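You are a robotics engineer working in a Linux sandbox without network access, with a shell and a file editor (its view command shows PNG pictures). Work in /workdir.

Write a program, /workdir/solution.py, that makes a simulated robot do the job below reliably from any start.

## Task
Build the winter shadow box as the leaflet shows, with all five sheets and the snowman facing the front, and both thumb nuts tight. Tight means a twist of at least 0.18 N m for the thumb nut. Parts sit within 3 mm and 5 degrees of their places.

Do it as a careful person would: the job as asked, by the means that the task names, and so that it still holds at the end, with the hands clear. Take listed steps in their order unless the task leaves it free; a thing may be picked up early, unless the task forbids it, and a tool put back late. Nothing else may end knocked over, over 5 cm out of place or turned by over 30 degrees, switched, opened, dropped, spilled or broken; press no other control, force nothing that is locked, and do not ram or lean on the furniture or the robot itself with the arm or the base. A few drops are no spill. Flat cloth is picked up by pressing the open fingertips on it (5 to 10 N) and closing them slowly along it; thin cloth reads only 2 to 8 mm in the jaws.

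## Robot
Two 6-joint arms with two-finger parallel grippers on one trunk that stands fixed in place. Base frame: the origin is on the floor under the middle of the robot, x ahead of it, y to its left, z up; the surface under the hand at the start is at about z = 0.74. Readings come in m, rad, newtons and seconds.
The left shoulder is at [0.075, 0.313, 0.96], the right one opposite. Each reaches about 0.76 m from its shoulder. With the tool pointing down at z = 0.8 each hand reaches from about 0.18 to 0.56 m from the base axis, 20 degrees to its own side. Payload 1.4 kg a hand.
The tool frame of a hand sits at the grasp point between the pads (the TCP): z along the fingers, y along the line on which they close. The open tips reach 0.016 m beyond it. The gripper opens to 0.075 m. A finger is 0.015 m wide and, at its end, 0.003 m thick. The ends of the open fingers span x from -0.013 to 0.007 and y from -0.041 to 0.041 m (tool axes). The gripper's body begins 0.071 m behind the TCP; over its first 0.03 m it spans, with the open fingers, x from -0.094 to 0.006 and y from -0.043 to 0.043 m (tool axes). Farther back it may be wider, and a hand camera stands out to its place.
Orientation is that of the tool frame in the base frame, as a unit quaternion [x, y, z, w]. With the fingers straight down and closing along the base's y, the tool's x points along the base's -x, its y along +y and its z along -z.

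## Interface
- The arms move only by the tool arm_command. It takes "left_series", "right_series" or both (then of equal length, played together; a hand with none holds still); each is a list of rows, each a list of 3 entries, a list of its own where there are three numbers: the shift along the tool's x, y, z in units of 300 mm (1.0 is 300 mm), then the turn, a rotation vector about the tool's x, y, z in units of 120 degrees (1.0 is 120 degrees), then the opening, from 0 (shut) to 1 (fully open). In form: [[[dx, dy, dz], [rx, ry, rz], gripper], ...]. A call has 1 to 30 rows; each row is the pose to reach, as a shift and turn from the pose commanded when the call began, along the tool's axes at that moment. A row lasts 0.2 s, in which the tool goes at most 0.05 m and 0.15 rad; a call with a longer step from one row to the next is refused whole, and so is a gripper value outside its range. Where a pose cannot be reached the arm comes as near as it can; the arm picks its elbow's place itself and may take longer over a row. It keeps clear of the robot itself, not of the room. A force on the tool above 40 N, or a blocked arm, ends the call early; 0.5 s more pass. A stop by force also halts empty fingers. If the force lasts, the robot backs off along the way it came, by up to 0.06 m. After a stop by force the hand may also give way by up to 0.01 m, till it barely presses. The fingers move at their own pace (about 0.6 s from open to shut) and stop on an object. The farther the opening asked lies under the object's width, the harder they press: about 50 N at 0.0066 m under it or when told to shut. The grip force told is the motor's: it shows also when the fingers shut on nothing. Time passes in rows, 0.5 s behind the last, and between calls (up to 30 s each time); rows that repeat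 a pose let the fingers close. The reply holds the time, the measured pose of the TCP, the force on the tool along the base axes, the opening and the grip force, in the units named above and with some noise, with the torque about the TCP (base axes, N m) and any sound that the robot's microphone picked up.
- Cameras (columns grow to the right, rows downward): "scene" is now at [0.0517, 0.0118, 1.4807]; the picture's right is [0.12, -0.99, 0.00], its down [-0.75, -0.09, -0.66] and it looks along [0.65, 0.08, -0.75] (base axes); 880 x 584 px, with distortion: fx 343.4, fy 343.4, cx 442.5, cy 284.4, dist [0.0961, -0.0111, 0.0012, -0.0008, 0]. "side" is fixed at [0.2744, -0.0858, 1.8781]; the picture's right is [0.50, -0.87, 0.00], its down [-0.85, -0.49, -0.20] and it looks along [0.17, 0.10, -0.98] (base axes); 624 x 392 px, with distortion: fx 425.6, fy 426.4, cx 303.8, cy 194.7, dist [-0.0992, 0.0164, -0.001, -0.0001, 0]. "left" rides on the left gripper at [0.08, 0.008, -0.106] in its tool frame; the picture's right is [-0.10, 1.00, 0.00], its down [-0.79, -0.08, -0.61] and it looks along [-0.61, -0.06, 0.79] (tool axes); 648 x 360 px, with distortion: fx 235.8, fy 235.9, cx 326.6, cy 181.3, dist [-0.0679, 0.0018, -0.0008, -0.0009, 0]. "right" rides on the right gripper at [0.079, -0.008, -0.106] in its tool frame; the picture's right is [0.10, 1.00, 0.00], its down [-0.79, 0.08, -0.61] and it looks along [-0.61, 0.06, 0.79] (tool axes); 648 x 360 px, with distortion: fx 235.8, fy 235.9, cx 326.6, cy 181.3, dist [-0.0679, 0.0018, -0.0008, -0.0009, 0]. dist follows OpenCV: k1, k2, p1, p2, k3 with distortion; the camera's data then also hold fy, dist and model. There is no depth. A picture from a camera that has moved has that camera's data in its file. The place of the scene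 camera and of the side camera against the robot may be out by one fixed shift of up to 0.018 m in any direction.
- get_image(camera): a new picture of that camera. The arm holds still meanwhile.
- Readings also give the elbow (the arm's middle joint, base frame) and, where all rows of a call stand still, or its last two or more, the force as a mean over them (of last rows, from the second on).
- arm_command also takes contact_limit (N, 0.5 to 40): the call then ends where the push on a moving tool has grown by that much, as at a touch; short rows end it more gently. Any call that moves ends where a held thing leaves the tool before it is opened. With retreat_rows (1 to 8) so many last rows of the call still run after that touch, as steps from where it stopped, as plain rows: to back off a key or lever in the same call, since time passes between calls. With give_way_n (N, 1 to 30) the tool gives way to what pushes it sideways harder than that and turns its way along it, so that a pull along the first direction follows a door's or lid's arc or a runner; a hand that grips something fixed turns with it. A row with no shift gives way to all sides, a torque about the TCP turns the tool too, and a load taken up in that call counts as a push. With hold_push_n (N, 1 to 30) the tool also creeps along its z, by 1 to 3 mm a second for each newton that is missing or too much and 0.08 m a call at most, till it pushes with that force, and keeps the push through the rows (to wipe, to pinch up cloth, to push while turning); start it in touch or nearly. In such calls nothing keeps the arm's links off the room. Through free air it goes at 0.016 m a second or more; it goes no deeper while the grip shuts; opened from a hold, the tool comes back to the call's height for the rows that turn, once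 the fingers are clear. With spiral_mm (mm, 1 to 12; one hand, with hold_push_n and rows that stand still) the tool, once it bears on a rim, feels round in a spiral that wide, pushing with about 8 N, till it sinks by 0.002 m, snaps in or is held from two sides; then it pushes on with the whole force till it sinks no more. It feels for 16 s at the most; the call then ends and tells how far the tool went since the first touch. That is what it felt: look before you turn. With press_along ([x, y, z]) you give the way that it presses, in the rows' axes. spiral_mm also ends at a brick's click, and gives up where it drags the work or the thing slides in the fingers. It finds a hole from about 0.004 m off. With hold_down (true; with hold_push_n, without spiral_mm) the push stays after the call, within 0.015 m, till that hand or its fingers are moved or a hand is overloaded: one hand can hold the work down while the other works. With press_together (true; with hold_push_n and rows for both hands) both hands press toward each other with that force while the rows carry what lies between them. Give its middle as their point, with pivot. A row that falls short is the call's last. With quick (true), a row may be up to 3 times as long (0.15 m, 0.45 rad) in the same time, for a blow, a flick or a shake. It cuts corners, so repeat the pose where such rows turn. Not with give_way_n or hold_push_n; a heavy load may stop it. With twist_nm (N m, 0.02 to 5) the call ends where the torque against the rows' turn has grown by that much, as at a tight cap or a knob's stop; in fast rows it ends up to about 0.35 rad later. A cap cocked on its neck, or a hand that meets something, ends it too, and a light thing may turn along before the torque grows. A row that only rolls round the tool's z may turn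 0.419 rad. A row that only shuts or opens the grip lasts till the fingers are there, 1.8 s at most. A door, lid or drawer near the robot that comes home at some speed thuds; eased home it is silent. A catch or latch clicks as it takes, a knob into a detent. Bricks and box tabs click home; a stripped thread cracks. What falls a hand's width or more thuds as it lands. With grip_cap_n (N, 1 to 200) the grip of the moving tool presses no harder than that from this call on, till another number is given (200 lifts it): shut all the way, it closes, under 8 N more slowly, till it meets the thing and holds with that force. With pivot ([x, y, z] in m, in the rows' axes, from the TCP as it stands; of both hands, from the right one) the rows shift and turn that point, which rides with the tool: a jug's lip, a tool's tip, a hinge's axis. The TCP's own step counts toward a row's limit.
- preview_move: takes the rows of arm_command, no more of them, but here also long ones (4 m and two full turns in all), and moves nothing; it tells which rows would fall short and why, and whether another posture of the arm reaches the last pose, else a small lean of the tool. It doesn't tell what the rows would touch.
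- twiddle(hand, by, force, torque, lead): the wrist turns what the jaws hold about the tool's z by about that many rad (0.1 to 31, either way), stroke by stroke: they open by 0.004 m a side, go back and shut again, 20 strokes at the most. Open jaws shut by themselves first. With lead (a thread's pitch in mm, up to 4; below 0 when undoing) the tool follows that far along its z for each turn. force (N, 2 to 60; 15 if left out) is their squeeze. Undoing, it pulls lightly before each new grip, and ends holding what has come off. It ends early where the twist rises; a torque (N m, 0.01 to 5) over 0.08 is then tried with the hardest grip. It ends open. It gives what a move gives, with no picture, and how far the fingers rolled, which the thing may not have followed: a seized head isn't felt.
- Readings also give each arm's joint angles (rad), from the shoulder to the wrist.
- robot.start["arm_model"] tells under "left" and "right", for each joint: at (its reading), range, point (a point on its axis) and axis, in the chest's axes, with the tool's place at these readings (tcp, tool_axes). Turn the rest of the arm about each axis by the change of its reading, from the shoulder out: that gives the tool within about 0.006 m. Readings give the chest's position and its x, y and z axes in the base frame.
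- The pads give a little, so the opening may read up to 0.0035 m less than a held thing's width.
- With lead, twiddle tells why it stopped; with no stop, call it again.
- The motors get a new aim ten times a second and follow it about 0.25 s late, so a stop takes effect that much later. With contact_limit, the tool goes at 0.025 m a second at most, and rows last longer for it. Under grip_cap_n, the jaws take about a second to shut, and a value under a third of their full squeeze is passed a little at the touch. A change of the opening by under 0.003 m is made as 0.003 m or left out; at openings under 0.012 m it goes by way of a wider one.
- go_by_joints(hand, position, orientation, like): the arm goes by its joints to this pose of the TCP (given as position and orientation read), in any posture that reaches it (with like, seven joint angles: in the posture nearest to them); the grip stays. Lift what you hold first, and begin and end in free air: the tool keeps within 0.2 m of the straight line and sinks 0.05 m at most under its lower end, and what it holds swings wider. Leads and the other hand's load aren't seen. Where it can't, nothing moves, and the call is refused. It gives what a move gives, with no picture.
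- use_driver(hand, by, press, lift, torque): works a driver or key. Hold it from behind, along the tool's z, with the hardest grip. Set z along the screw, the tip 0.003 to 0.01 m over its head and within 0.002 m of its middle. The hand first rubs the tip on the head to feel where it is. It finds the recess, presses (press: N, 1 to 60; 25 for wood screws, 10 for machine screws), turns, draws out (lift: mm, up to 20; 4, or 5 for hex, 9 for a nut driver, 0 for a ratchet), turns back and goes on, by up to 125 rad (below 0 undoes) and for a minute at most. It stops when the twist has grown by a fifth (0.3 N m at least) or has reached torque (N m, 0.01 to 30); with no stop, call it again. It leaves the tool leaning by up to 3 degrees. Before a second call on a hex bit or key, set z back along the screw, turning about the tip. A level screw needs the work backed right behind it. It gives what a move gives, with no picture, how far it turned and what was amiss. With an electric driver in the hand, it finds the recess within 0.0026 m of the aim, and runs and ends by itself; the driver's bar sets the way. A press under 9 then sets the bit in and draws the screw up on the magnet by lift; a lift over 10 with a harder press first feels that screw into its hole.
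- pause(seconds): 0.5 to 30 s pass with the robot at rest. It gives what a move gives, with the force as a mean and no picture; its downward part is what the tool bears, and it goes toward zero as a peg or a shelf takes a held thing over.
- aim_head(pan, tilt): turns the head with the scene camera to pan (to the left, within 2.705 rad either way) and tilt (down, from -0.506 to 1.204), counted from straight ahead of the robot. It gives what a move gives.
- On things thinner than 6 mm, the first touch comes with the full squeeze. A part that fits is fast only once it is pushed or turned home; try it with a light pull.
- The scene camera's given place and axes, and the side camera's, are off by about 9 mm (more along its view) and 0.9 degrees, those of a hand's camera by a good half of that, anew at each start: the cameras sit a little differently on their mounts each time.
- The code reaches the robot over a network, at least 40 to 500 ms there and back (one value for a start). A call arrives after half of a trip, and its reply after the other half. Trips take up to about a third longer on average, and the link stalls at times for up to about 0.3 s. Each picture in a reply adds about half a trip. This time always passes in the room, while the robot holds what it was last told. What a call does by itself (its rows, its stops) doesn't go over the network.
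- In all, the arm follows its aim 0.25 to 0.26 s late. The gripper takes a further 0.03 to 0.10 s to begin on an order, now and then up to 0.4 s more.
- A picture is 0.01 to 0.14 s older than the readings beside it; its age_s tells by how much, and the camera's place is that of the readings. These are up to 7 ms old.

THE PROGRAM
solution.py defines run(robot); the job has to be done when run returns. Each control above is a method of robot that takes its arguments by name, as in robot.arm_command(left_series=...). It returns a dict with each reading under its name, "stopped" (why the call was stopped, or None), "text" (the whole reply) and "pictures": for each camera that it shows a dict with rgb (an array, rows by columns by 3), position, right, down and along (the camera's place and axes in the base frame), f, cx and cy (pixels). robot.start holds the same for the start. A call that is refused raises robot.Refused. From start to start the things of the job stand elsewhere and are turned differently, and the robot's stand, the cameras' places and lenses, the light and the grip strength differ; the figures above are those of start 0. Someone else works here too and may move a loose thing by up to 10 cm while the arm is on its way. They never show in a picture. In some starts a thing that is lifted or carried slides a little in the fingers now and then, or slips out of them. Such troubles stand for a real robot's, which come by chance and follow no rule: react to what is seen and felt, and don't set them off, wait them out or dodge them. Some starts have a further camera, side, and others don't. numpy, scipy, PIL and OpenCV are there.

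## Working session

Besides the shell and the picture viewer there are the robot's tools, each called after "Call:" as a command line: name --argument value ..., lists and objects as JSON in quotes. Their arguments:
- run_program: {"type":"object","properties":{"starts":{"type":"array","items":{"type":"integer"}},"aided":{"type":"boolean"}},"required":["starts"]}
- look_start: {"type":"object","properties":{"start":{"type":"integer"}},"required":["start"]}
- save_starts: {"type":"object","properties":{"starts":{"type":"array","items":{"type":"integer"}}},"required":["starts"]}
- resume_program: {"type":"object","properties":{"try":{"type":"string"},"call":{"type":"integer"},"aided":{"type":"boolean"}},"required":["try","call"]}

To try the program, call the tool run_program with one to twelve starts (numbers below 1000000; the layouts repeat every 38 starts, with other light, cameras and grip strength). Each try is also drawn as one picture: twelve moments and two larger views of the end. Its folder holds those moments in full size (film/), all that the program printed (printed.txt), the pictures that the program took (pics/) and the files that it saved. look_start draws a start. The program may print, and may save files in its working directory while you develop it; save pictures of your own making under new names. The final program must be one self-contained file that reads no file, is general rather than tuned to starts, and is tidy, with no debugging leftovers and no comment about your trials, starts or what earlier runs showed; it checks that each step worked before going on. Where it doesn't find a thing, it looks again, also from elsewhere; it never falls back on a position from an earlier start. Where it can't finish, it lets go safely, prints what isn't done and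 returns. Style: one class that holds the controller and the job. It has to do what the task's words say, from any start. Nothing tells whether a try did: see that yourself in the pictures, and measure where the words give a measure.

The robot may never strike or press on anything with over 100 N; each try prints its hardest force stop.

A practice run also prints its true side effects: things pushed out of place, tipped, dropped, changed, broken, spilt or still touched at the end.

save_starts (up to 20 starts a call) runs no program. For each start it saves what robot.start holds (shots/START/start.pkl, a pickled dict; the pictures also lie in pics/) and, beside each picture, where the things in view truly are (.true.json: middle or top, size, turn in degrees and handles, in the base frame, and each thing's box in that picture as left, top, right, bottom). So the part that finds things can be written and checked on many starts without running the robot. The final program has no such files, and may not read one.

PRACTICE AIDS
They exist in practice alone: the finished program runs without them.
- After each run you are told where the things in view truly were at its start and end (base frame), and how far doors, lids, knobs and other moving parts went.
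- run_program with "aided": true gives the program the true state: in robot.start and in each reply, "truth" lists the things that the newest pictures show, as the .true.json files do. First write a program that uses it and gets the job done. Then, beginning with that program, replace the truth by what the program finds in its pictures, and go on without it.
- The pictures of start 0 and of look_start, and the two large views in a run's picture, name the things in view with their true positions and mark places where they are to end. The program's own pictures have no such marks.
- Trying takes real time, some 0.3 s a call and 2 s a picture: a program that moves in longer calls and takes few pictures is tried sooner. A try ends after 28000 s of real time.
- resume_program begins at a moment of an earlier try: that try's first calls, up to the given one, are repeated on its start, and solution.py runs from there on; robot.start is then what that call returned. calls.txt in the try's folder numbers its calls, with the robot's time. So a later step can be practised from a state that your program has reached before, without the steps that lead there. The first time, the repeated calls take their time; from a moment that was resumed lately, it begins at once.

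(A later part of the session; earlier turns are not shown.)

View /workdir/v/a.png

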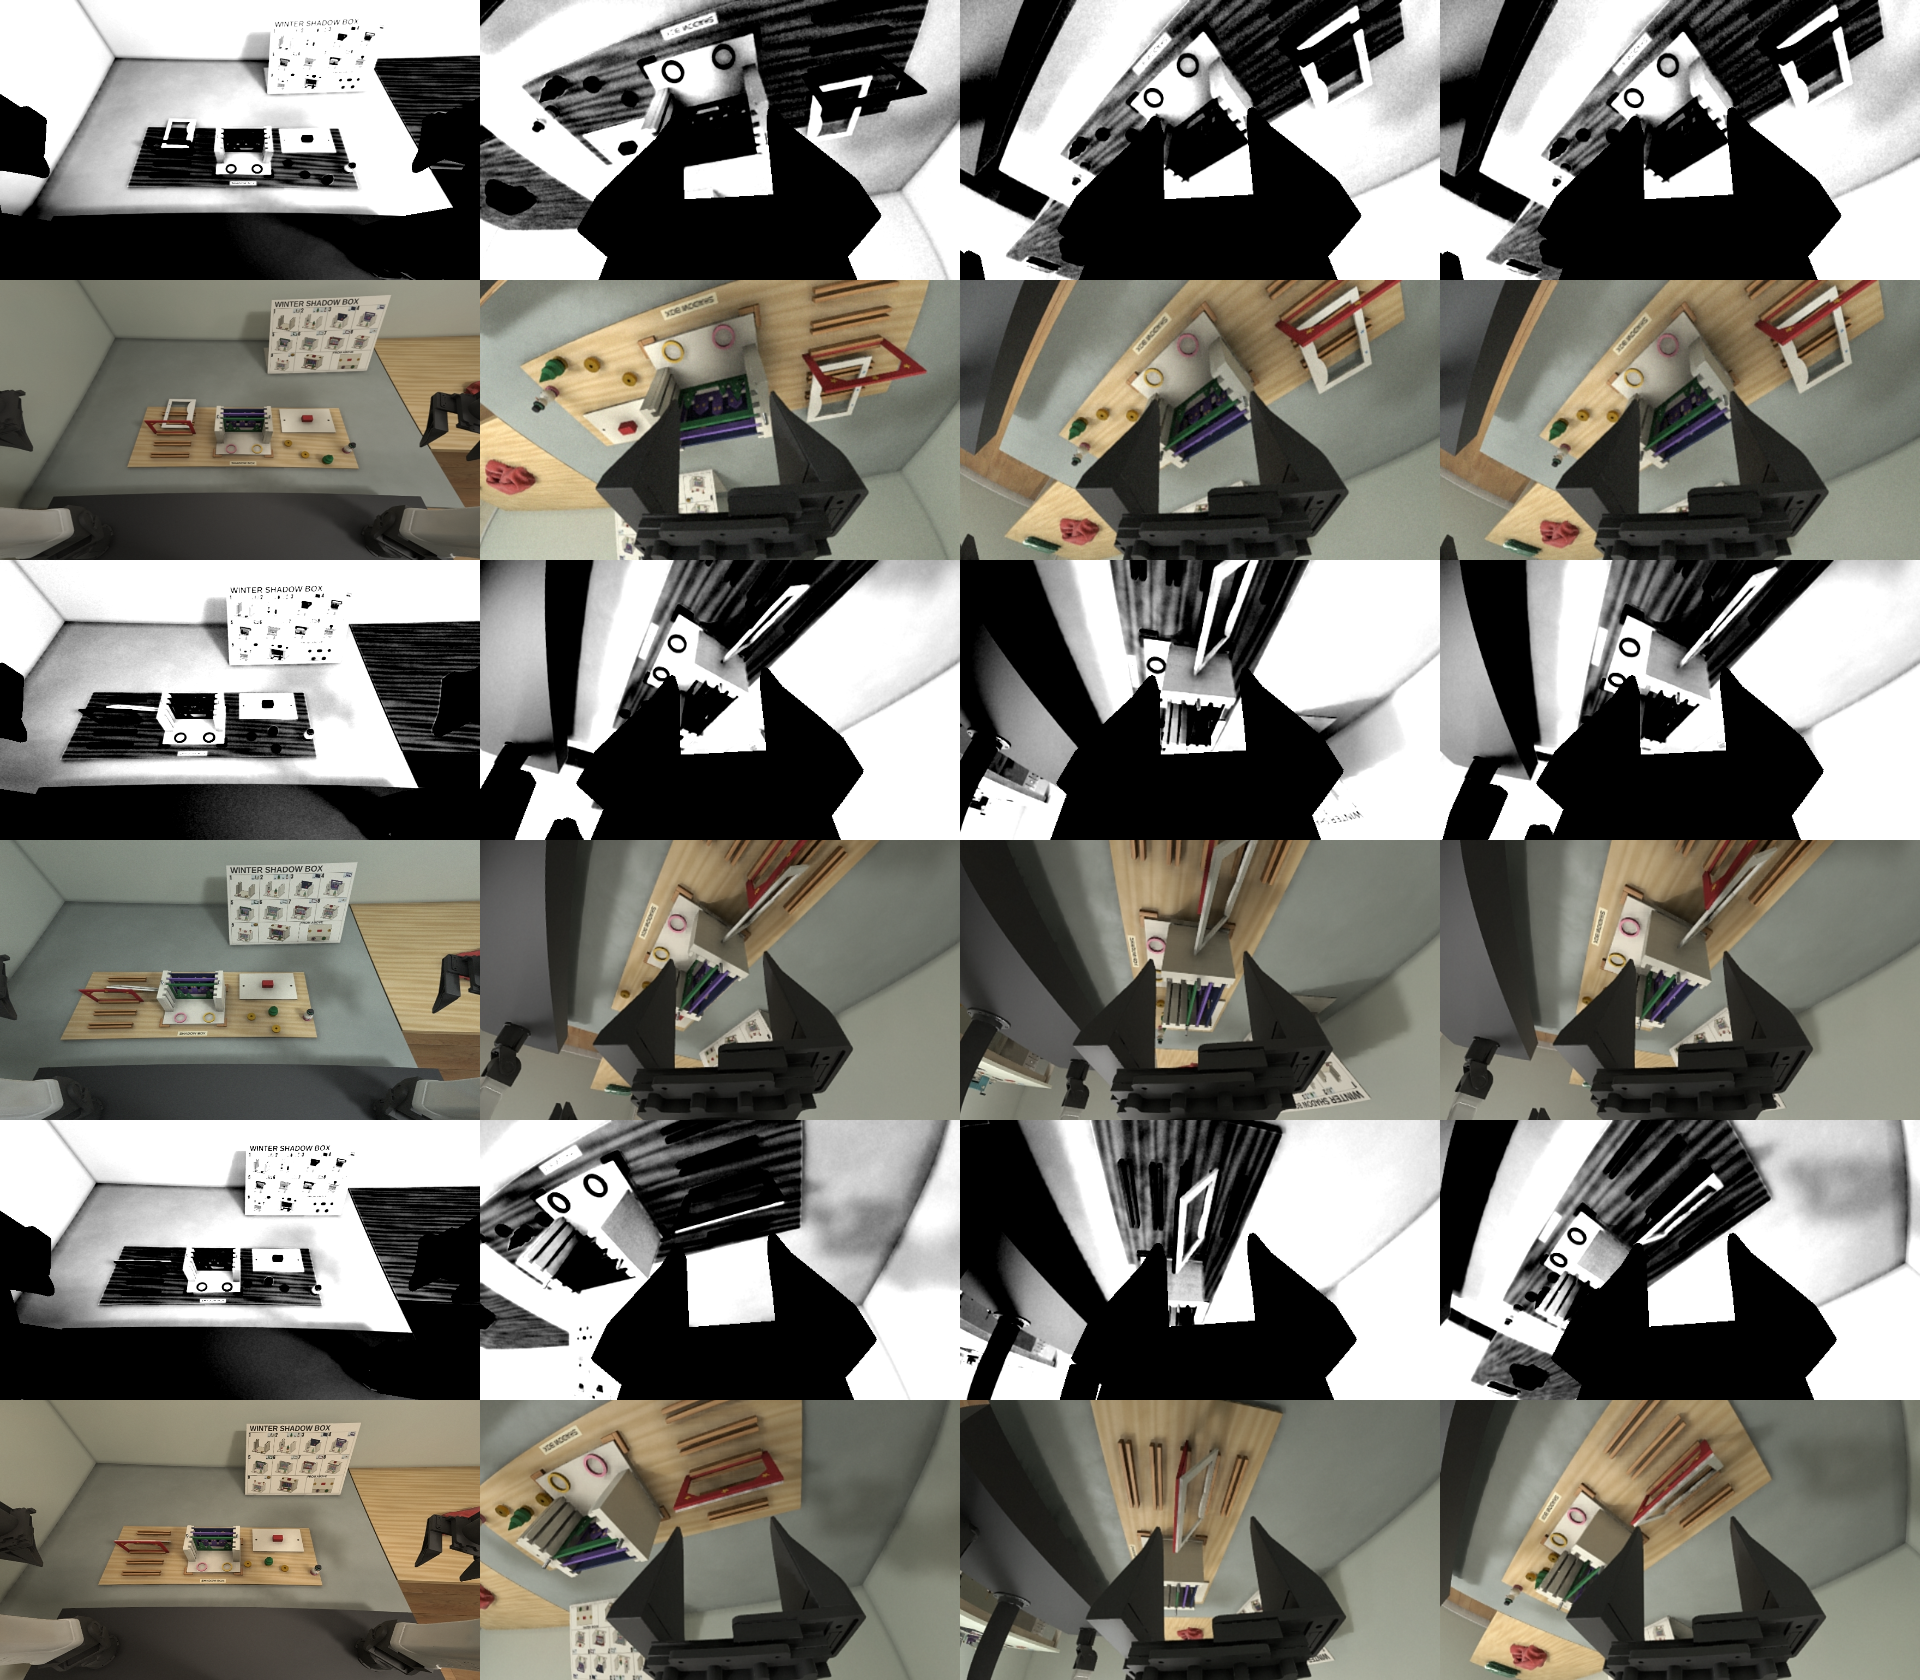

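```bash
cd /workdir && cat > t102.py <<'E'
from lib import *
import sys
cls=load_class(open('/workdir/dev.py').read().split('def run(')[0])
data=pickle.load(open('/tmp/fallen.pkl','rb'))
RIM=[(70,0),(70,100),(-70,100),(-70,0),(70,0)]
def borders(corners, sign):
    rows=np.vstack([line((0,*a),(0,*b),max(1,round(math.dist(a,b)/12))) for a,b in zip(corners,corners[1:])])
    inward=sign*np.cross([1,0,0],rows[:,3:6])*5*MM
    return np.stack([rows[:,:3]+inward,rows[:,:3]-inward],1)
def pairs(name):
    P=[borders(RIM,1)]
    if name!='night sky': P.append(borders(ARCH if name=='front arch' else WINDOW,-1))
    return np.vstack(P)-[0,0,0.05]
def depth_map(view, solids):
    seen = apply(inv(view.pose), solid_points(solids, 0.003))
    seen = seen[seen[:,2] > 0.02]
    index = np.clip(np.rint(to_pixels(view, seen)).astype(int), 0, view.size - 1)
    depth = np.full(view.covered.shape, 9, np.float32)
    np.minimum.at(depth, (index[:, 1], index[:, 0]), seen[:, 2])
    return cv2.erode(depth, np.ones((3, 3))) * (view.covered == 0)
def scorer(b,name,views):
    P=pairs(name); layers=[]
    for v in views:
        L=np.dstack([colour_maps(v)[SHEET_COLOURS[name]],depth_map(v,b.solids(name)),cv2.GaussianBlur(v.soft,(0,0),1.0)])
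        layers.append(np.pad(L,((1,1),(1,1),(0,0))))
    def score(poses,sharp=1.0):
        total=0
        for v,L in zip(views,layers):
            S=inv(v.pose)@poses
            seen=(P.reshape(-1,3)@S[:,:3,:3].transpose(0,2,1)+S[:,None,:3,3]).reshape(len(poses),-1,2,3)
            ix=np.clip(np.rint(to_pixels(v,seen)).astype(int)+1,0,v.size+1)
            got=L[ix[...,1],ix[...,0]]
            shown=seen[:,:,0,2]<got[:,:,0,1]+0.01
            shown&=(got[:,:,1,1]>0)&(seen[:,:,0,2]>0.02)
            contrast=ramp(np.linalg.norm(got[:,:,0,2:]-got[:,:,1,2:],axis=-1),0.2,1.2)
            c=got[:,:,0,0]
            facing=np.abs((S[:,:3,0]*unit(S[:,:3,3])).sum(1))
            total=total+(shown*(c*contrast-0.3*(1-c)-0.1)).mean(1)*np.minimum(facing+.1,0.6)
        return total
    return score
def jiggle(poses,rng,shift,turn):
    n=len(poses); out=poses.copy()
    out[:,:3,:3]=poses[:,:3,:3]@Rotation.from_rotvec(rng.normal(0,turn,(n,3))).as_matrix()
    out[:,:3,3]+=rng.normal(0,shift,(n,3))
    return out
def search(b,name,views,centre,rng):
    score=scorer(b,name,views)
    poses=jiggle(np.tile(pose(centre),(12000,1,1)),rng,0.07,3.0)
    poses[:,2,3]=b.table+np.abs(rng.normal(0,0.06,len(poses)))
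    merits=score(poses)
    for count,scale in zip(np.geomspace(300,12,24).astype(int),np.geomspace(1,0.06,24)):
        keep=np.argsort(-merits)[:count]; poses,merits=poses[keep],merits[keep]
        brood=2400//count
        young=jiggle(poses.repeat(brood,0),rng,0.012*scale,0.2*scale)
        m=score(young).reshape(count,brood); best=m.argmax(1); better=m.max(1)>merits
        poses[better]=young.reshape(count,brood,4,4)[better,best[better]]; merits=np.maximum(merits,m.max(1))
    order=np.argsort(-merits)
    return poses[order]@pose((0,0,-0.05)),merits[order]
if __name__=='__main__':
  rows=[]; out={}
  for r,d in data.items():
    if len(sys.argv)>1 and r[-3:] not in sys.argv[1]: continue
    b=Dev.__new__(Dev); vars(b).update(d['state']); name=d['name']; views=[v for v in d['views'] if v.ok]
    t=time.time(); poses,m=search(b,name,views,apply(b.box,d['last'][:3,3]),np.random.default_rng(0))
    T=poses[0]
    fit=fit_pose(views,PARTS[name].outline,T,[.01]*3+[.1]*3,b.solids(name),PARTS[name].own,(5,4,3,2,2))
    c=apply(fit.pose,(0,0,.05)); out[r]=fit.pose
    print(r,name,'%.1fs'%(time.time()-t),m[[0,3,8]],round(fit.match,2),fit.count,(c-d['truth']['centre'])*1000,round(math.acos(fit.pose[2,2])/DEG),d['truth']['tilt'])
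  pickle.dump(out,open('/tmp/fallen_poses.pkl','wb'))
E
python3 t102.py
```

```text
Traceback (most recent call last):
  File "/workdir/t102.py", line 63, in <module>
    b=Dev.__new__(Dev); vars(b).update(d['state']); name=d['name']; views=[v for v in d['views'] if v.ok]
      ^^^
NameError: name 'Dev' is not defined. Did you mean: 'DEG'?
```

```bash
cd /workdir && sed -i 's/^data=pickle/from lib import *\ndata=pickle/' t102.py && python3 t102.py
```

```text
063_start401 night sky 2.2s [0. 0. 0.] 0.0 0 [109.  -50.6 -77.8] 93 30
064_start400 fir wood 1.5s [0.8 0.8 0.8] 0.82 125 [-2.6  3.1  0.2] 49 55
064_start402 village 2.8s [1.8 1.6 1.2] 0.76 458 [-11.5   6.    1. ] 99 97
064_start403 night sky 2.0s [0. 0. 0.] 0.0 0 [121.8 -48.9 -77.8] 93 30
064_start404 snowdrift 2.8s [1.2 1.2 1.2] 0.35 513 [-165.4 -227.9   18.1] 94 90
064_start405 fir wood 3.0s [1.5 0.3 0.3] 0.73 438 [-0.7 -4.4  0.6] 39 39
064_start406 snowdrift 3.0s [1.2 1.  0.9] 0.5 404 [ -17.4 -159.6   63.2] 93 36
064_start407 front arch 3.3s [1.2 0.5 0.2] 0.77 428 [ 6.  -3.9  0.3] 3 0
064_start408 village 2.9s [1.6 1.4 1.4] 0.85 479 [ 7.3  3.  -0.3] 89 88
064_start409 night sky 2.1s [0. 0. 0.] 0.0 0 [ 46.1  -8.9 -64.1] 82 0
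064_start410 snowdrift 3.0s [0.9 0.8 0.7] 0.5 326 [ -60.5 -217.3  -40.2] 80 30
064_start411 front arch 3.2s [2.  1.8 1. ] 0.73 626 [ 3.4 -5.   1.4] 107 108
064_start412 front arch 3.2s [1.9 0.8 0.5] 0.76 526 [-5.7 -4.  -4.1] 94 95
```

```bash
cd /workdir && python3 - <<'E'
s=open('t102.py').read()
s=s.replace("depth_map(v,b.solids(name))","depth_map(v,b.solids(name,fixed=FRAME_SOLIDS))")
s=s.replace("shown=seen[:,:,0,2]<got[:,:,0,1]+0.01","shown=seen[:,:,0,2]<got[:,:,0,1]")
s=s.replace("(shown*(c*contrast-0.3*(1-c)-0.1)).mean(1)*np.minimum(facing+.1,0.6)","(shown*c*(contrast+0.1)).mean(1)*np.minimum(facing+.1,0.6)")
s=s.replace("        return total\n","        low=(P[:,0]@poses[:,2,:3].T).min(0)+poses[:,2,3]-b.table\n        return total*ramp(low,-0.02,0.0)\n")
open('t102.py','w').write(s)
E
python3 t102.py
```

```text
063_start401 night sky 1.9s [0.2 0.2 0.1] 0.74 376 [-12.2  -0.6   0.4] 150 30
064_start400 fir wood 1.3s [1.1 1.1 1.1] 0.76 102 [-2.9  3.1  0.5] 48 55
064_start402 village 2.5s [2.2 2.2 2.2] 0.75 461 [-11.5   6.    1. ] 99 97
064_start403 night sky 1.9s [0.1 0.1 0.1] 0.48 402 [21.6 11.1 30.7] 110 30
064_start404 snowdrift 2.6s [1.8 1.8 1.8] 0.42 500 [-165.3 -228.7   24.1] 91 90
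064_start405 fir wood 2.6s [1.9 1.9 1.9] 0.73 437 [-0.7 -4.4  0.6] 39 39
064_start406 snowdrift 2.7s [1.5 1.4 1.3] 0.44 506 [-106.5 -137.9  -32.1] 112 36
064_start407 front arch 3.1s [1.6 1.6 1.6] 0.75 428 [ 6.  -3.9  0.3] 3 0
064_start408 village 2.9s [2.1 2.1 2.1] 0.85 480 [ 7.3  3.  -0.3] 89 88
064_start409 night sky 1.9s [0.4 0.4 0.4] 0.61 387 [-23.8  -6.3   0.2] 19 0
064_start410 snowdrift 2.7s [1.2 1.1 1. ] 0.26 443 [-107.4 -202.    -5.6] 80 30
064_start411 front arch 3.0s [2.6 2.6 2.6] 0.73 626 [ 3.4 -5.   1.4] 107 108
064_start412 front arch 3.1s [2.3 2.3 2.3] 0.77 527 [-5.5 -4.  -4.4] 94 95
```

```bash
cd /workdir && cat > t103.py <<'E'
from lib import *
import sys
data=pickle.load(open('/tmp/fallen.pkl','rb')); P=pickle.load(open('/tmp/fallen_poses.pkl','rb'))
rows=[]
for r,d in data.items():
    if r[-3:] not in sys.argv[1]: continue
    ims=[];ms=[]
    for v in d['views']:
        T=P[r]; o=PARTS[d['name']].outline(apply(inv(T),v.pose[:3,3]))
        c=project(v,np.array(d['truth']['centre'])).round().astype(int); c=np.clip(c,100,v.size-100)
        cut=lambda im:im[(c[1]-100)*2:(c[1]+100)*2,(c[0]-100)*2:(c[0]+100)*2]
        ims.append(cut(draw(v,apply(T,o[:,:3]),2)))
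        ms.append(cut(cv2.resize(np.dstack([colour_maps(v)[SHEET_COLOURS[d['name']]]*255]*3).astype(np.uint8),None,fx=2,fy=2)))
    rows+=[np.hstack(ims)]+([np.hstack(ms)] if len(sys.argv)>2 else [])
save('a',np.vstack(rows))
E
python3 t103.py 403,409 m
```

```text
(no output)
```

View /workdir/v/a.png

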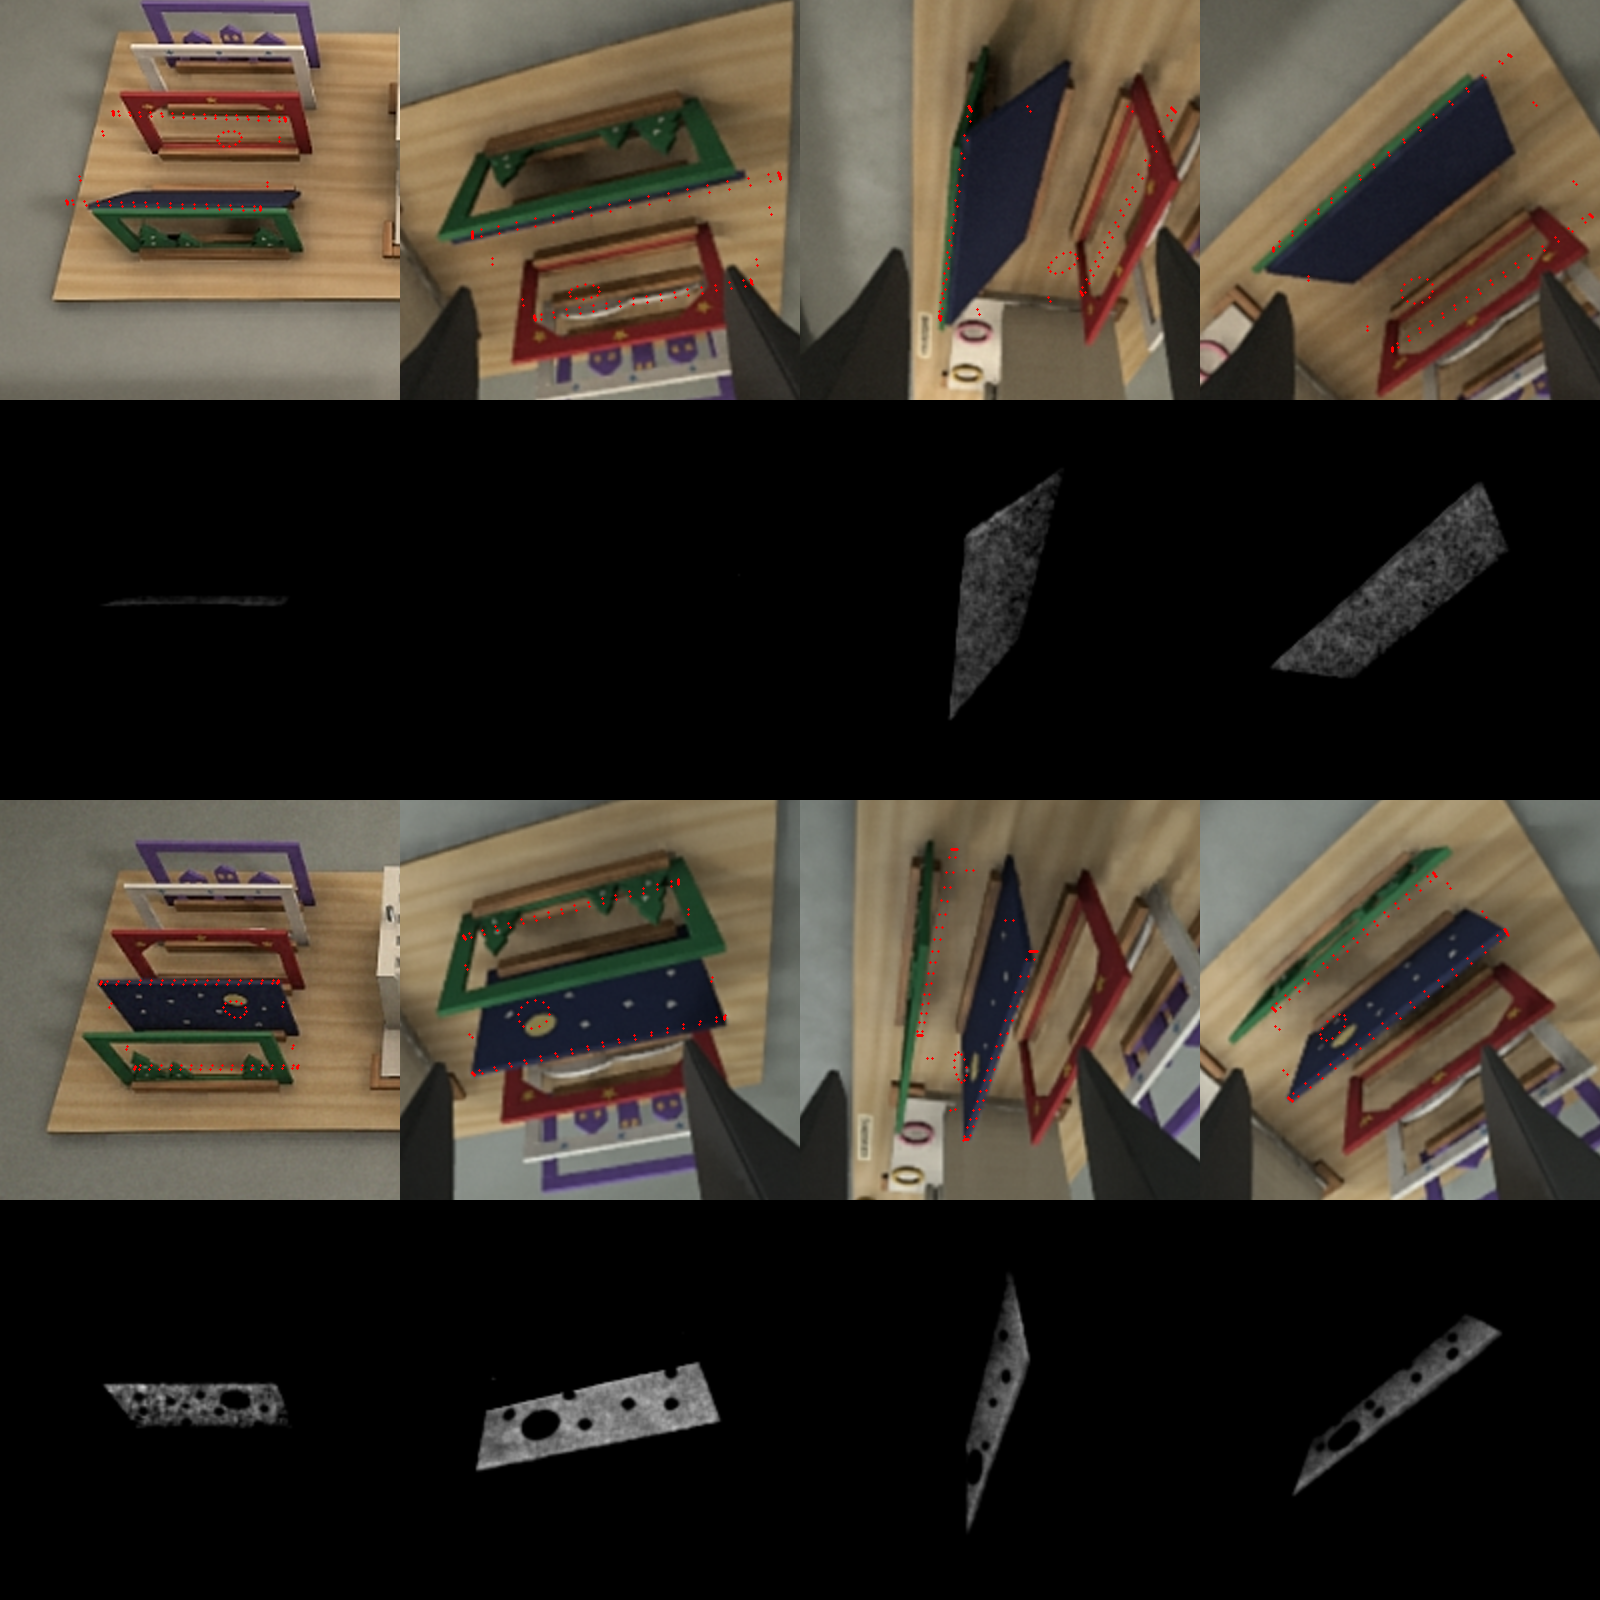

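```bash
cd /workdir && cat > t104.py <<'E'
from lib import *
import glob,io,contextlib
# chroma of sheets in the rack over many runs
res={n:[] for n in SLOTS}
for run in sorted(glob.glob('runs/061_*')+glob.glob('runs/064_*')):
    rec=pickle.load(open(run+'/rec.pkl','rb'))[0]
    cls=load_class(open('/workdir/dev.py').read().split('def run(')[0])
    import lib
    for k in range(3,12):
        cam,png,d,tr,st=rec[k]
        b=lib.Dev.__new__(lib.Dev); vars(b).update(pickle.loads(st))
        v=SimpleNamespace(**d); v.rgb=cv2.imdecode(png,1); v.covered=np.zeros(v.rgb.shape[:2],np.uint8); b.mark_robot(v)
        if k<5 or cam!='left': continue
        red, green, blue = np.log(cv2.GaussianBlur(v.rgb.astype(np.float32), (0, 0), 0.6) + 6).transpose(2, 0, 1)
        warm, cold, free = red - green, blue - green, v.covered == 0
        grey = free & (np.abs(warm) < 0.2) & (np.abs(cold) < 0.2)
        if grey.mean() > 0.05: warm, cold = warm - np.median(warm[grey]), cold - np.median(cold[grey])
        light = green - np.median(green[free])
        for n in SLOTS:
            T=b.where(n); eye=apply(inv(T),v.pose[:3,3])
            if abs(unit(eye)[0])<0.3: continue
            p=apply(T,line((0,-55,94),(0,55,94),21)[:,:3]); p=p[in_sight(v,p,b.solids(n))]
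            if len(p)>10: res[n].append([np.median(lookup(v,m,project(v,p))) for m in (warm,cold,light)])
for n,a in res.items(): print(n,len(a),'\n',np.percentile(a,[2,10,50,90,98],axis=0).T)
E
python3 t104.py
```

```text
night sky 28 
 [[-0.1 -0.1 -0.1 -0.1 -0.1]
 [ 0.4  0.4  0.5  0.5  0.5]
 [-1.5 -1.4 -1.2 -1.1 -1.1]]
village 69 
 [[ 0.   0.2  0.3  0.3  0.3]
 [ 0.1  0.6  0.6  0.6  0.6]
 [-1.2 -1.1 -1.  -0.7 -0.1]]
fir wood 7 
 [[-0.7 -0.7 -0.7 -0.5 -0.3]
 [-0.4 -0.4 -0.4 -0.1  0.2]
 [-1.2 -0.9 -0.6 -0.6 -0.6]]
snowdrift 52 
 [[ 0.   0.   0.1  0.1  0.1]
 [-0.  -0.   0.   0.   0.1]
 [-0.4 -0.4 -0.2  0.1  0.1]]
front arch 51 
 [[ 0.3  1.   1.1  1.1  1.1]
 [-0.2  0.   0.1  0.1  0.1]
 [-1.8 -1.8 -1.4 -1.3 -0.2]]
```

```bash
cd /workdir && python3 - <<'E'
from ed import sub
sub('src/d_colour.py','"blue": ramp(cold, 0.25, 0.5) * ramp(warm, 0.0, -0.2),','"blue": ramp(cold, 0.18, 0.35) * ramp(warm, 0.1, -0.02),')
s=open('t102.py').read()
s=s.replace("(shown*c*(contrast+0.1)).mean(1)*np.minimum(facing+.1,0.6)","(shown*(c*(0.85*contrast+0.15)-sharp)).mean(1)*np.minimum(facing+.1,0.6)")
s=s.replace("axis=-1),0.2,1.2)","axis=-1),0.5,2.0)")
s=s.replace("return total*ramp(low,-0.02,0.0)","return total-ramp(low,0.0,-0.03)")
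s=s.replace("""    merits=score(poses)
    for count,scale in zip(np.geomspace(300,12,24).astype(int),np.geomspace(1,0.06,24)):
        keep=np.argsort(-merits)[:count]; poses,merits=poses[keep],merits[keep]
        brood=2400//count
        young=jiggle(poses.repeat(brood,0),rng,0.012*scale,0.2*scale)
        m=score(young).reshape(count,brood); best=m.argmax(1); better=m.max(1)>merits
        poses[better]=young.reshape(count,brood,4,4)[better,best[better]]; merits=np.maximum(merits,m.max(1))
""","""    merits=score(poses,0)
    for share in np.linspace(0,1,30):
        count=int(400*0.04**share); scale=0.1**share
        poses=poses[np.argsort(-merits)[:count]]
        broods=jiggle(poses.repeat(3200//count,0),rng,0.012*scale,0.2*scale).reshape(count,-1,4,4)
        broods[:,0]=poses
        m=score(broods.reshape(-1,4,4),min(0.45,0.8*share)).reshape(count,-1)
        poses,merits=broods[range(count),m.argmax(1)],m.max(1)
""")
open('t102.py','w').write(s)
E
python3 t102.py
```

```text
063_start401 night sky 2.8s [0.3 0.3 0.3] 0.67 376 [-14.3   0.6   2.7] 32 30
064_start400 fir wood 1.8s [0.4 0.4 0.4] 0.73 111 [-2.9  3.1  0.4] 48 55
064_start402 village 4.0s [0.9 0.9 0.9] 0.77 442 [-11.6   5.9   0.7] 98 97
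064_start403 night sky 2.7s [0.3 0.2 0.2] 0.57 375 [ 1.4 -0.2  2.8] 29 30
064_start404 snowdrift 4.4s [0.4 0.2 0.2] 0.37 314 [-17.9  -9.6  17.1] 47 90
064_start405 fir wood 4.1s [0.8 0.8 0.8] 0.74 436 [-0.7 -4.3  0.6] 39 39
064_start406 snowdrift 4.4s [0.3 0.3 0.3] 0.42 432 [ -41.4 -130.7   77.1] 109 36
064_start407 front arch 4.9s [0.5 0.5 0.5] 0.76 428 [ 6.  -3.9  0.3] 3 0
064_start408 village 4.1s [0.9 0.9 0.9] 0.85 479 [ 7.3  3.  -0.3] 89 88
064_start409 night sky 2.6s [0.5 0.5 0.5] 0.84 339 [-8.  -5.1  0.3] 0 0
064_start410 snowdrift 3.9s [0.3 0.2 0. ] 0.37 290 [  -0.6 -157.8   20.4] 10 30
064_start411 front arch 4.4s [1.3 1.3 1.3] 0.73 626 [ 3.4 -5.   1.4] 107 108
064_start412 front arch 4.2s [1.1 1.1 1.1] 0.77 524 [-5.6 -4.  -4.3] 94 95
```

```bash
cd /workdir && cat > t105.py <<'E'
from t102 import *
out=pickle.load(open('/tmp/fallen_poses.pkl','rb'))
for r,Rs in (('064_start404',[rz(a*90*DEG)@ry(90*DEG) for a in (1,-1)]),('064_start406',[rx(s*36*DEG) for s in (1,-1)]),('064_start410',[ry(-30*DEG)])):
    d=data[r]; b=Dev.__new__(Dev); vars(b).update(d['state']); name=d['name']; views=d['views']
    sc=scorer(b,name,views); rng=np.random.default_rng(0); best=None
    for R in Rs:
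        T=pose(d['truth']['centre'],R)
        for k in range(12):
            P=jiggle(np.tile(T,(500,1,1)),rng,0.004*.85**k,0.03*.85**k); m=sc(P,0.3); T=P[m.argmax()]
        fit=fit_pose(views,PARTS[name].outline,T@pose((0,0,-.05)),[.01]*3+[.1]*3,b.solids(name),PARTS[name].own,(5,4,3,2,2))
        print(r,[sc(T[None],l)[0] for l in (0,.45)],[scorer(b,name,[v])(T[None],0.45)[0].round(2) for v in views],fit.match,(T[:3,3]-d['truth']['centre'])*1000)
        if best is None or m.max()>best[0]: best=m.max(),fit.pose
    out[r]=best[1]
pickle.dump(out,open('/tmp/fallen_poses.pkl','wb'))
E
python3 t105.py; python3 t103.py 404,406,410
```

```text
064_start404 [1.7200811862945555, 0.9370810031890869] [0.25, 0.2, 0.25, 0.24] 0.62882096069869 [ 8.4 -2.5  5.6]
064_start404 [1.505572199821472, 0.7720722198486327] [0.2, 0.17, 0.2, 0.2] 0.7251461988304093 [6.1 4.7 2.7]
064_start406 [0.42377798112608966, 0.0070591903632966566] [0.02, 0.01, -0.01, -0.01] 0.47368421052631576 [-19.1  -3.7   5.2]
064_start406 [0.2702274675199867, -0.01578172455272353] [-0.01, -0.0, 0.0, -0.01] 0.5116279069767442 [-20.8   8.5  14. ]
064_start410 [0.3493276522540922, 0.11562496875819706] [-0.01, 0.0, 0.09, 0.03] 0.6267942583732058 [ 8.7  1.5 -3.6]
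```

View /workdir/v/a.png

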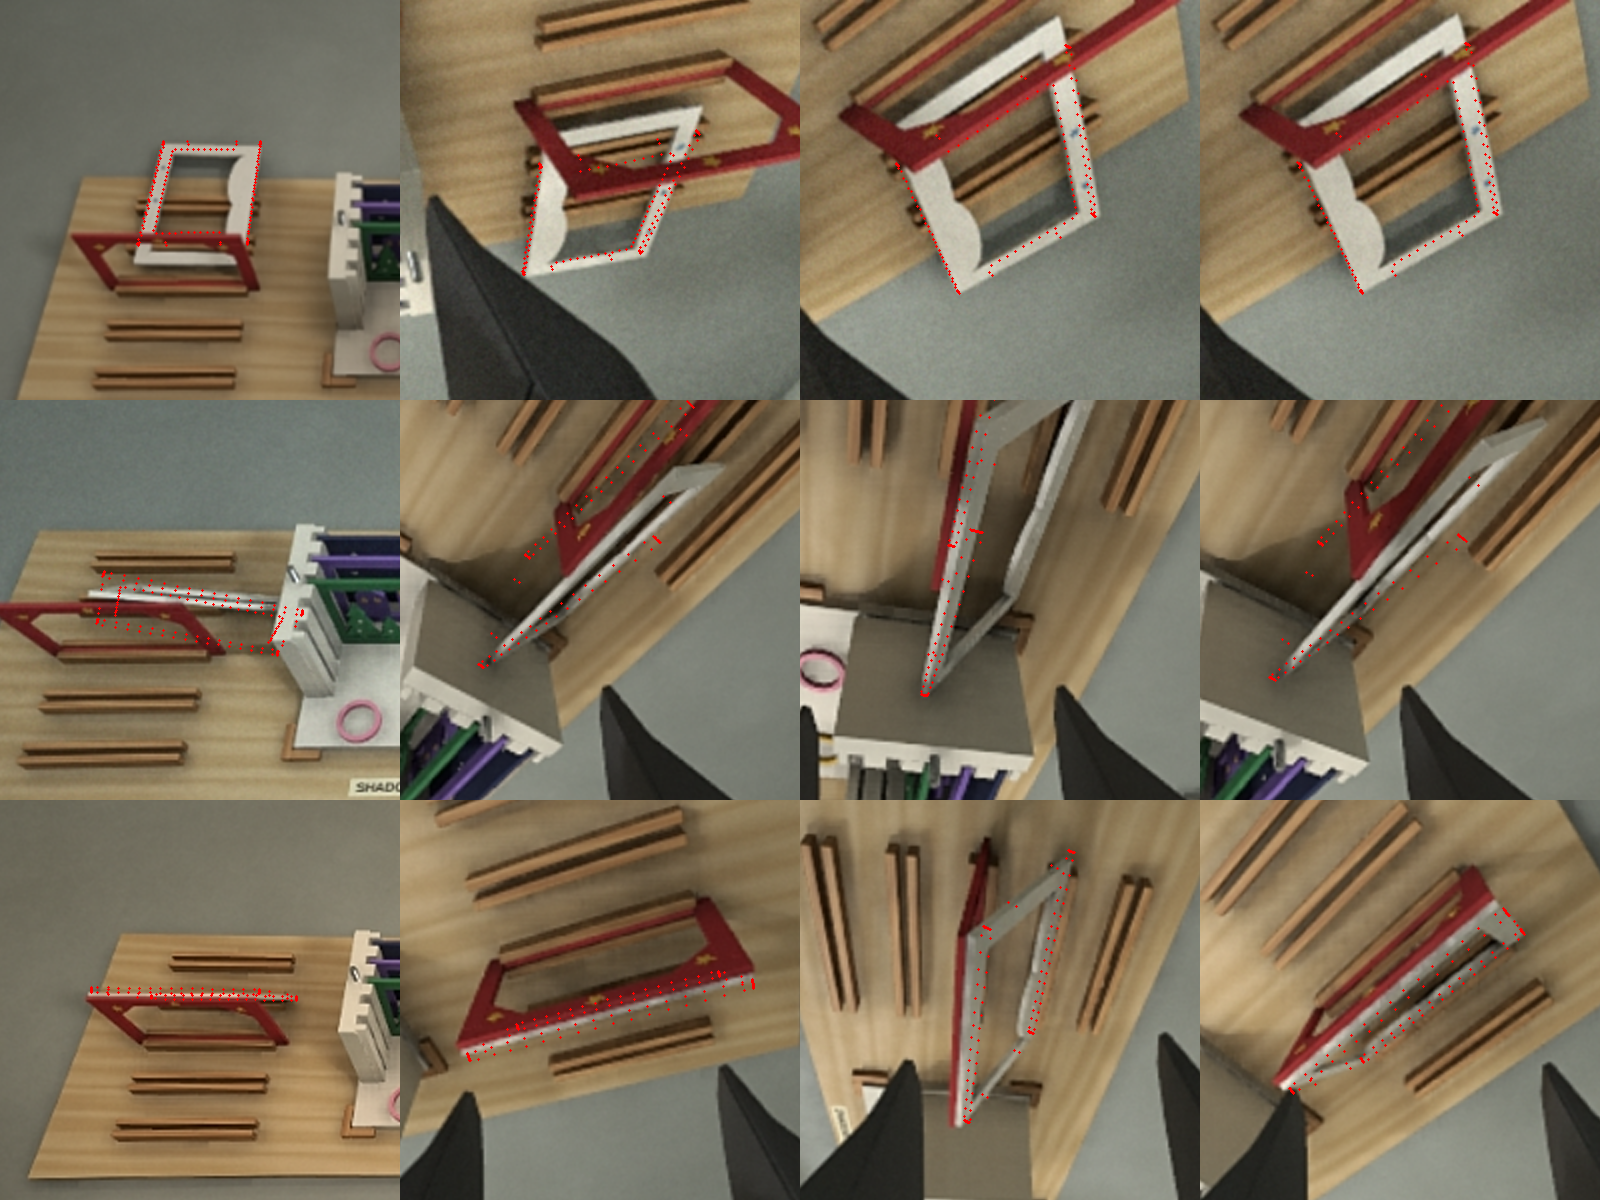

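```bash
cd /workdir && python3 - <<'E'
s=open('t102.py').read()
a=s.index('def scorer'); b=s.index('def jiggle')
s=s[:a]+'''def sheet_map(view,name):
    shown=colour_maps(view)[SHEET_COLOURS[name]]
    if name!='snowdrift': return shown
    block=np.ones((int(0.03*view.focus[0]/(view.pose[2,3]-0.74))|1,)*2)
    bare=SimpleNamespace(**{**vars(view),'covered':0*view.covered})
    white=colour_maps(bare)['white']
    thin=[cv2.morphologyEx(im,cv2.MORPH_TOPHAT,block) for im in (white,view.soft[...,2])]
    return shown*np.maximum(ramp(thin[0],0.25,0.6),ramp(thin[1],0.6,1.4))
def scorer(b,name,views):
    P=pairs(name); layers=[]
    for v in views:
        L=np.dstack([sheet_map(v,name),depth_map(v,b.solids(name,fixed=FRAME_SOLIDS))])
        if name=='snowdrift': L[...,0]*=depth_map(v,moved_solids(b.box,FRAME_SOLIDS)+moved_solids(b.where('roof'),ROOF.solids))>8
        layers.append(np.pad(L,((1,1),(1,1),(0,0))))
    def score(poses,sharp=1.0):
        total=0
        for v,L in zip(views,layers):
            S=inv(v.pose)@poses
            seen=(P.reshape(-1,3)@S[:,:3,:3].transpose(0,2,1)+S[:,None,:3,3]).reshape(len(poses),-1,2,3)
            ix=np.clip(np.rint(to_pixels(v,seen)).astype(int)+1,0,v.size+1)
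            got=L[ix[...,1],ix[...,0]]
            shown=(seen[:,:,0,2]<got[:,:,0,1])&(seen[:,:,0,2]>0.02)
            facing=np.abs((S[:,:3,0]*unit(S[:,:3,3])).sum(1))
            total=total+(shown*(got[:,:,0,0]*(1-np.minimum(2*facing,.85)[:,None]*got[:,:,1,0])-sharp)).mean(1)*np.minimum(facing+.25,0.7)
        low=(P[:,0]@poses[:,2,:3].T).min(0)+poses[:,2,3]-b.table
        return total-ramp(low,0.0,-0.03)
    return score
'''+s[b:]
open('t102.py','w').write(s)
s=open('t103.py').read()
s=s.replace("from lib import *","from t102 import *").replace("colour_maps(v)[SHEET_COLOURS[d['name']]]","sheet_map(v,d['name'])")
open('t103.py','w').write(s)
E
python3 t102.py;  python3 t103.py 404,406 m
```

```text
063_start401 night sky 2.2s [0.5 0.5 0.4] 0.69 373 [-12.5  -0.1   1.5] 30 30
064_start400 fir wood 1.7s [0.5 0.5 0.5] 0.78 95 [-3.1  3.   0.7] 48 55
064_start402 village 3.1s [1.2 1.2 1.2] 0.71 472 [-12.    4.9   2.1] 99 97
064_start403 night sky 2.0s [0.5 0.5 0.5] 0.58 375 [ 1.4 -0.3  3.4] 29 30
064_start404 snowdrift 3.4s [0.7 0.4 0.3] 0.58 420 [-10.7  -7.7  21.1] 85 90
064_start405 fir wood 3.2s [1.1 1.1 1.1] 0.74 438 [-0.7 -4.3  0.6] 39 39
064_start406 snowdrift 3.3s [0.4 0.4 0.3] 0.67 340 [ 5.1 16.7 -0.5] 80 36
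064_start407 front arch 3.4s [0.8 0.8 0.8] 0.76 428 [ 6.  -3.9  0.4] 3 0
064_start408 village 3.0s [1.1 1.1 1.1] 0.85 480 [ 7.3  3.  -0.3] 89 88
064_start409 night sky 1.9s [0.8 0.8 0.8] 0.85 339 [-8.  -5.1  0.3] 1 0
064_start410 snowdrift 3.3s [0.3 0.3 0.2] 0.55 352 [3.2 2.1 4.9] 30 30
064_start411 front arch 3.5s [1.5 1.5 1.5] 0.72 626 [ 3.4 -5.   1.4] 107 108
064_start412 front arch 3.5s [1.4 1.4 1.4] 0.76 527 [-5.6 -4.  -4.2] 94 95
```

View /workdir/v/a.png

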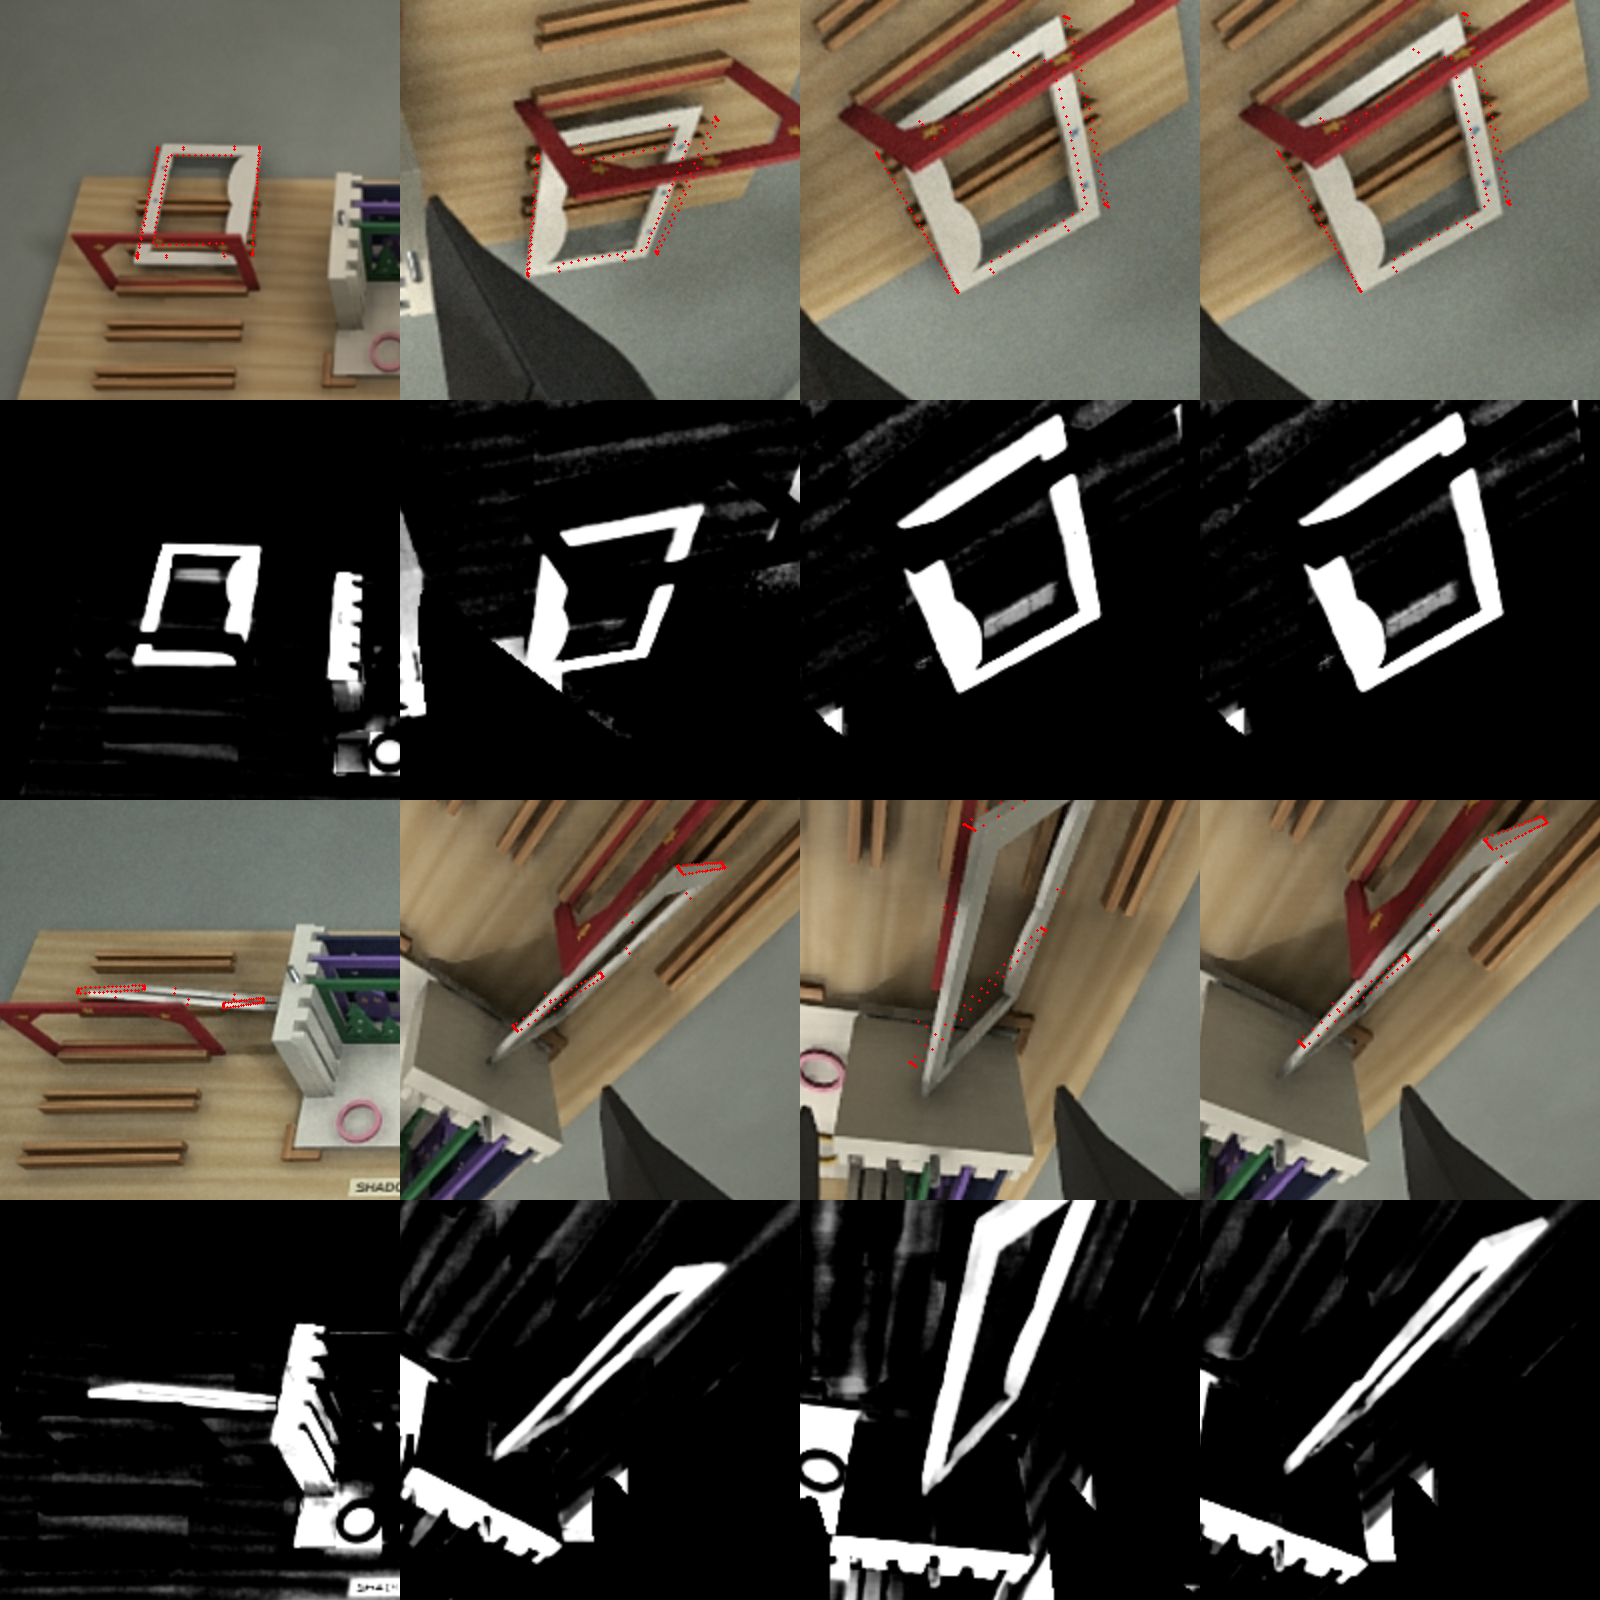

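```bash
cd /workdir && python3 t105.py >/dev/null && cat > t106.py <<'E'
from t102 import *
P=pickle.load(open('/tmp/fallen_poses.pkl','rb'))
def rect(v,T,x):
    ys,zs=np.meshgrid(np.arange(75,-75,-.4),np.arange(105,-5,-.4))
    pts=np.dstack([0*ys+x,ys,zs])*MM
    px=project(v,apply(T,pts)).astype(np.float32)
    im=cv2.remap(v.rgb,px,None,cv2.INTER_CUBIC)
    im=np.clip(im*1.4,0,255).astype(np.uint8)
    for y in range(-70,71,10): cv2.line(im,(int((75-y)/.4),0),(int((75-y)/.4),12 if y%50==0 else 5),(255,255,0))
    for z in range(0,101,10): cv2.line(im,(0,int((105-z)/.4)),(12 if z%50==0 else 5,int((105-z)/.4)),(255,255,0))
    return im
rows=[]
for r in ('400','402','404','405','408','409','412'):
    r='064_start'+r; d=data[r]; T=P[r]; ims=[]
    for v in d['views']:
        eye=apply(inv(T),v.pose[:3,3]); im=rect(v,T,math.copysign(2,eye[0]))
        cv2.putText(im,r[-3:]+(' front' if eye[0]<0 else ' back'),(100,270),0,.5,(255,255,0),1); ims.append(im)
    rows.append(np.hstack(ims))
save('a',np.vstack(rows))
E
python3 t106.py
```

```text
(no output)
```

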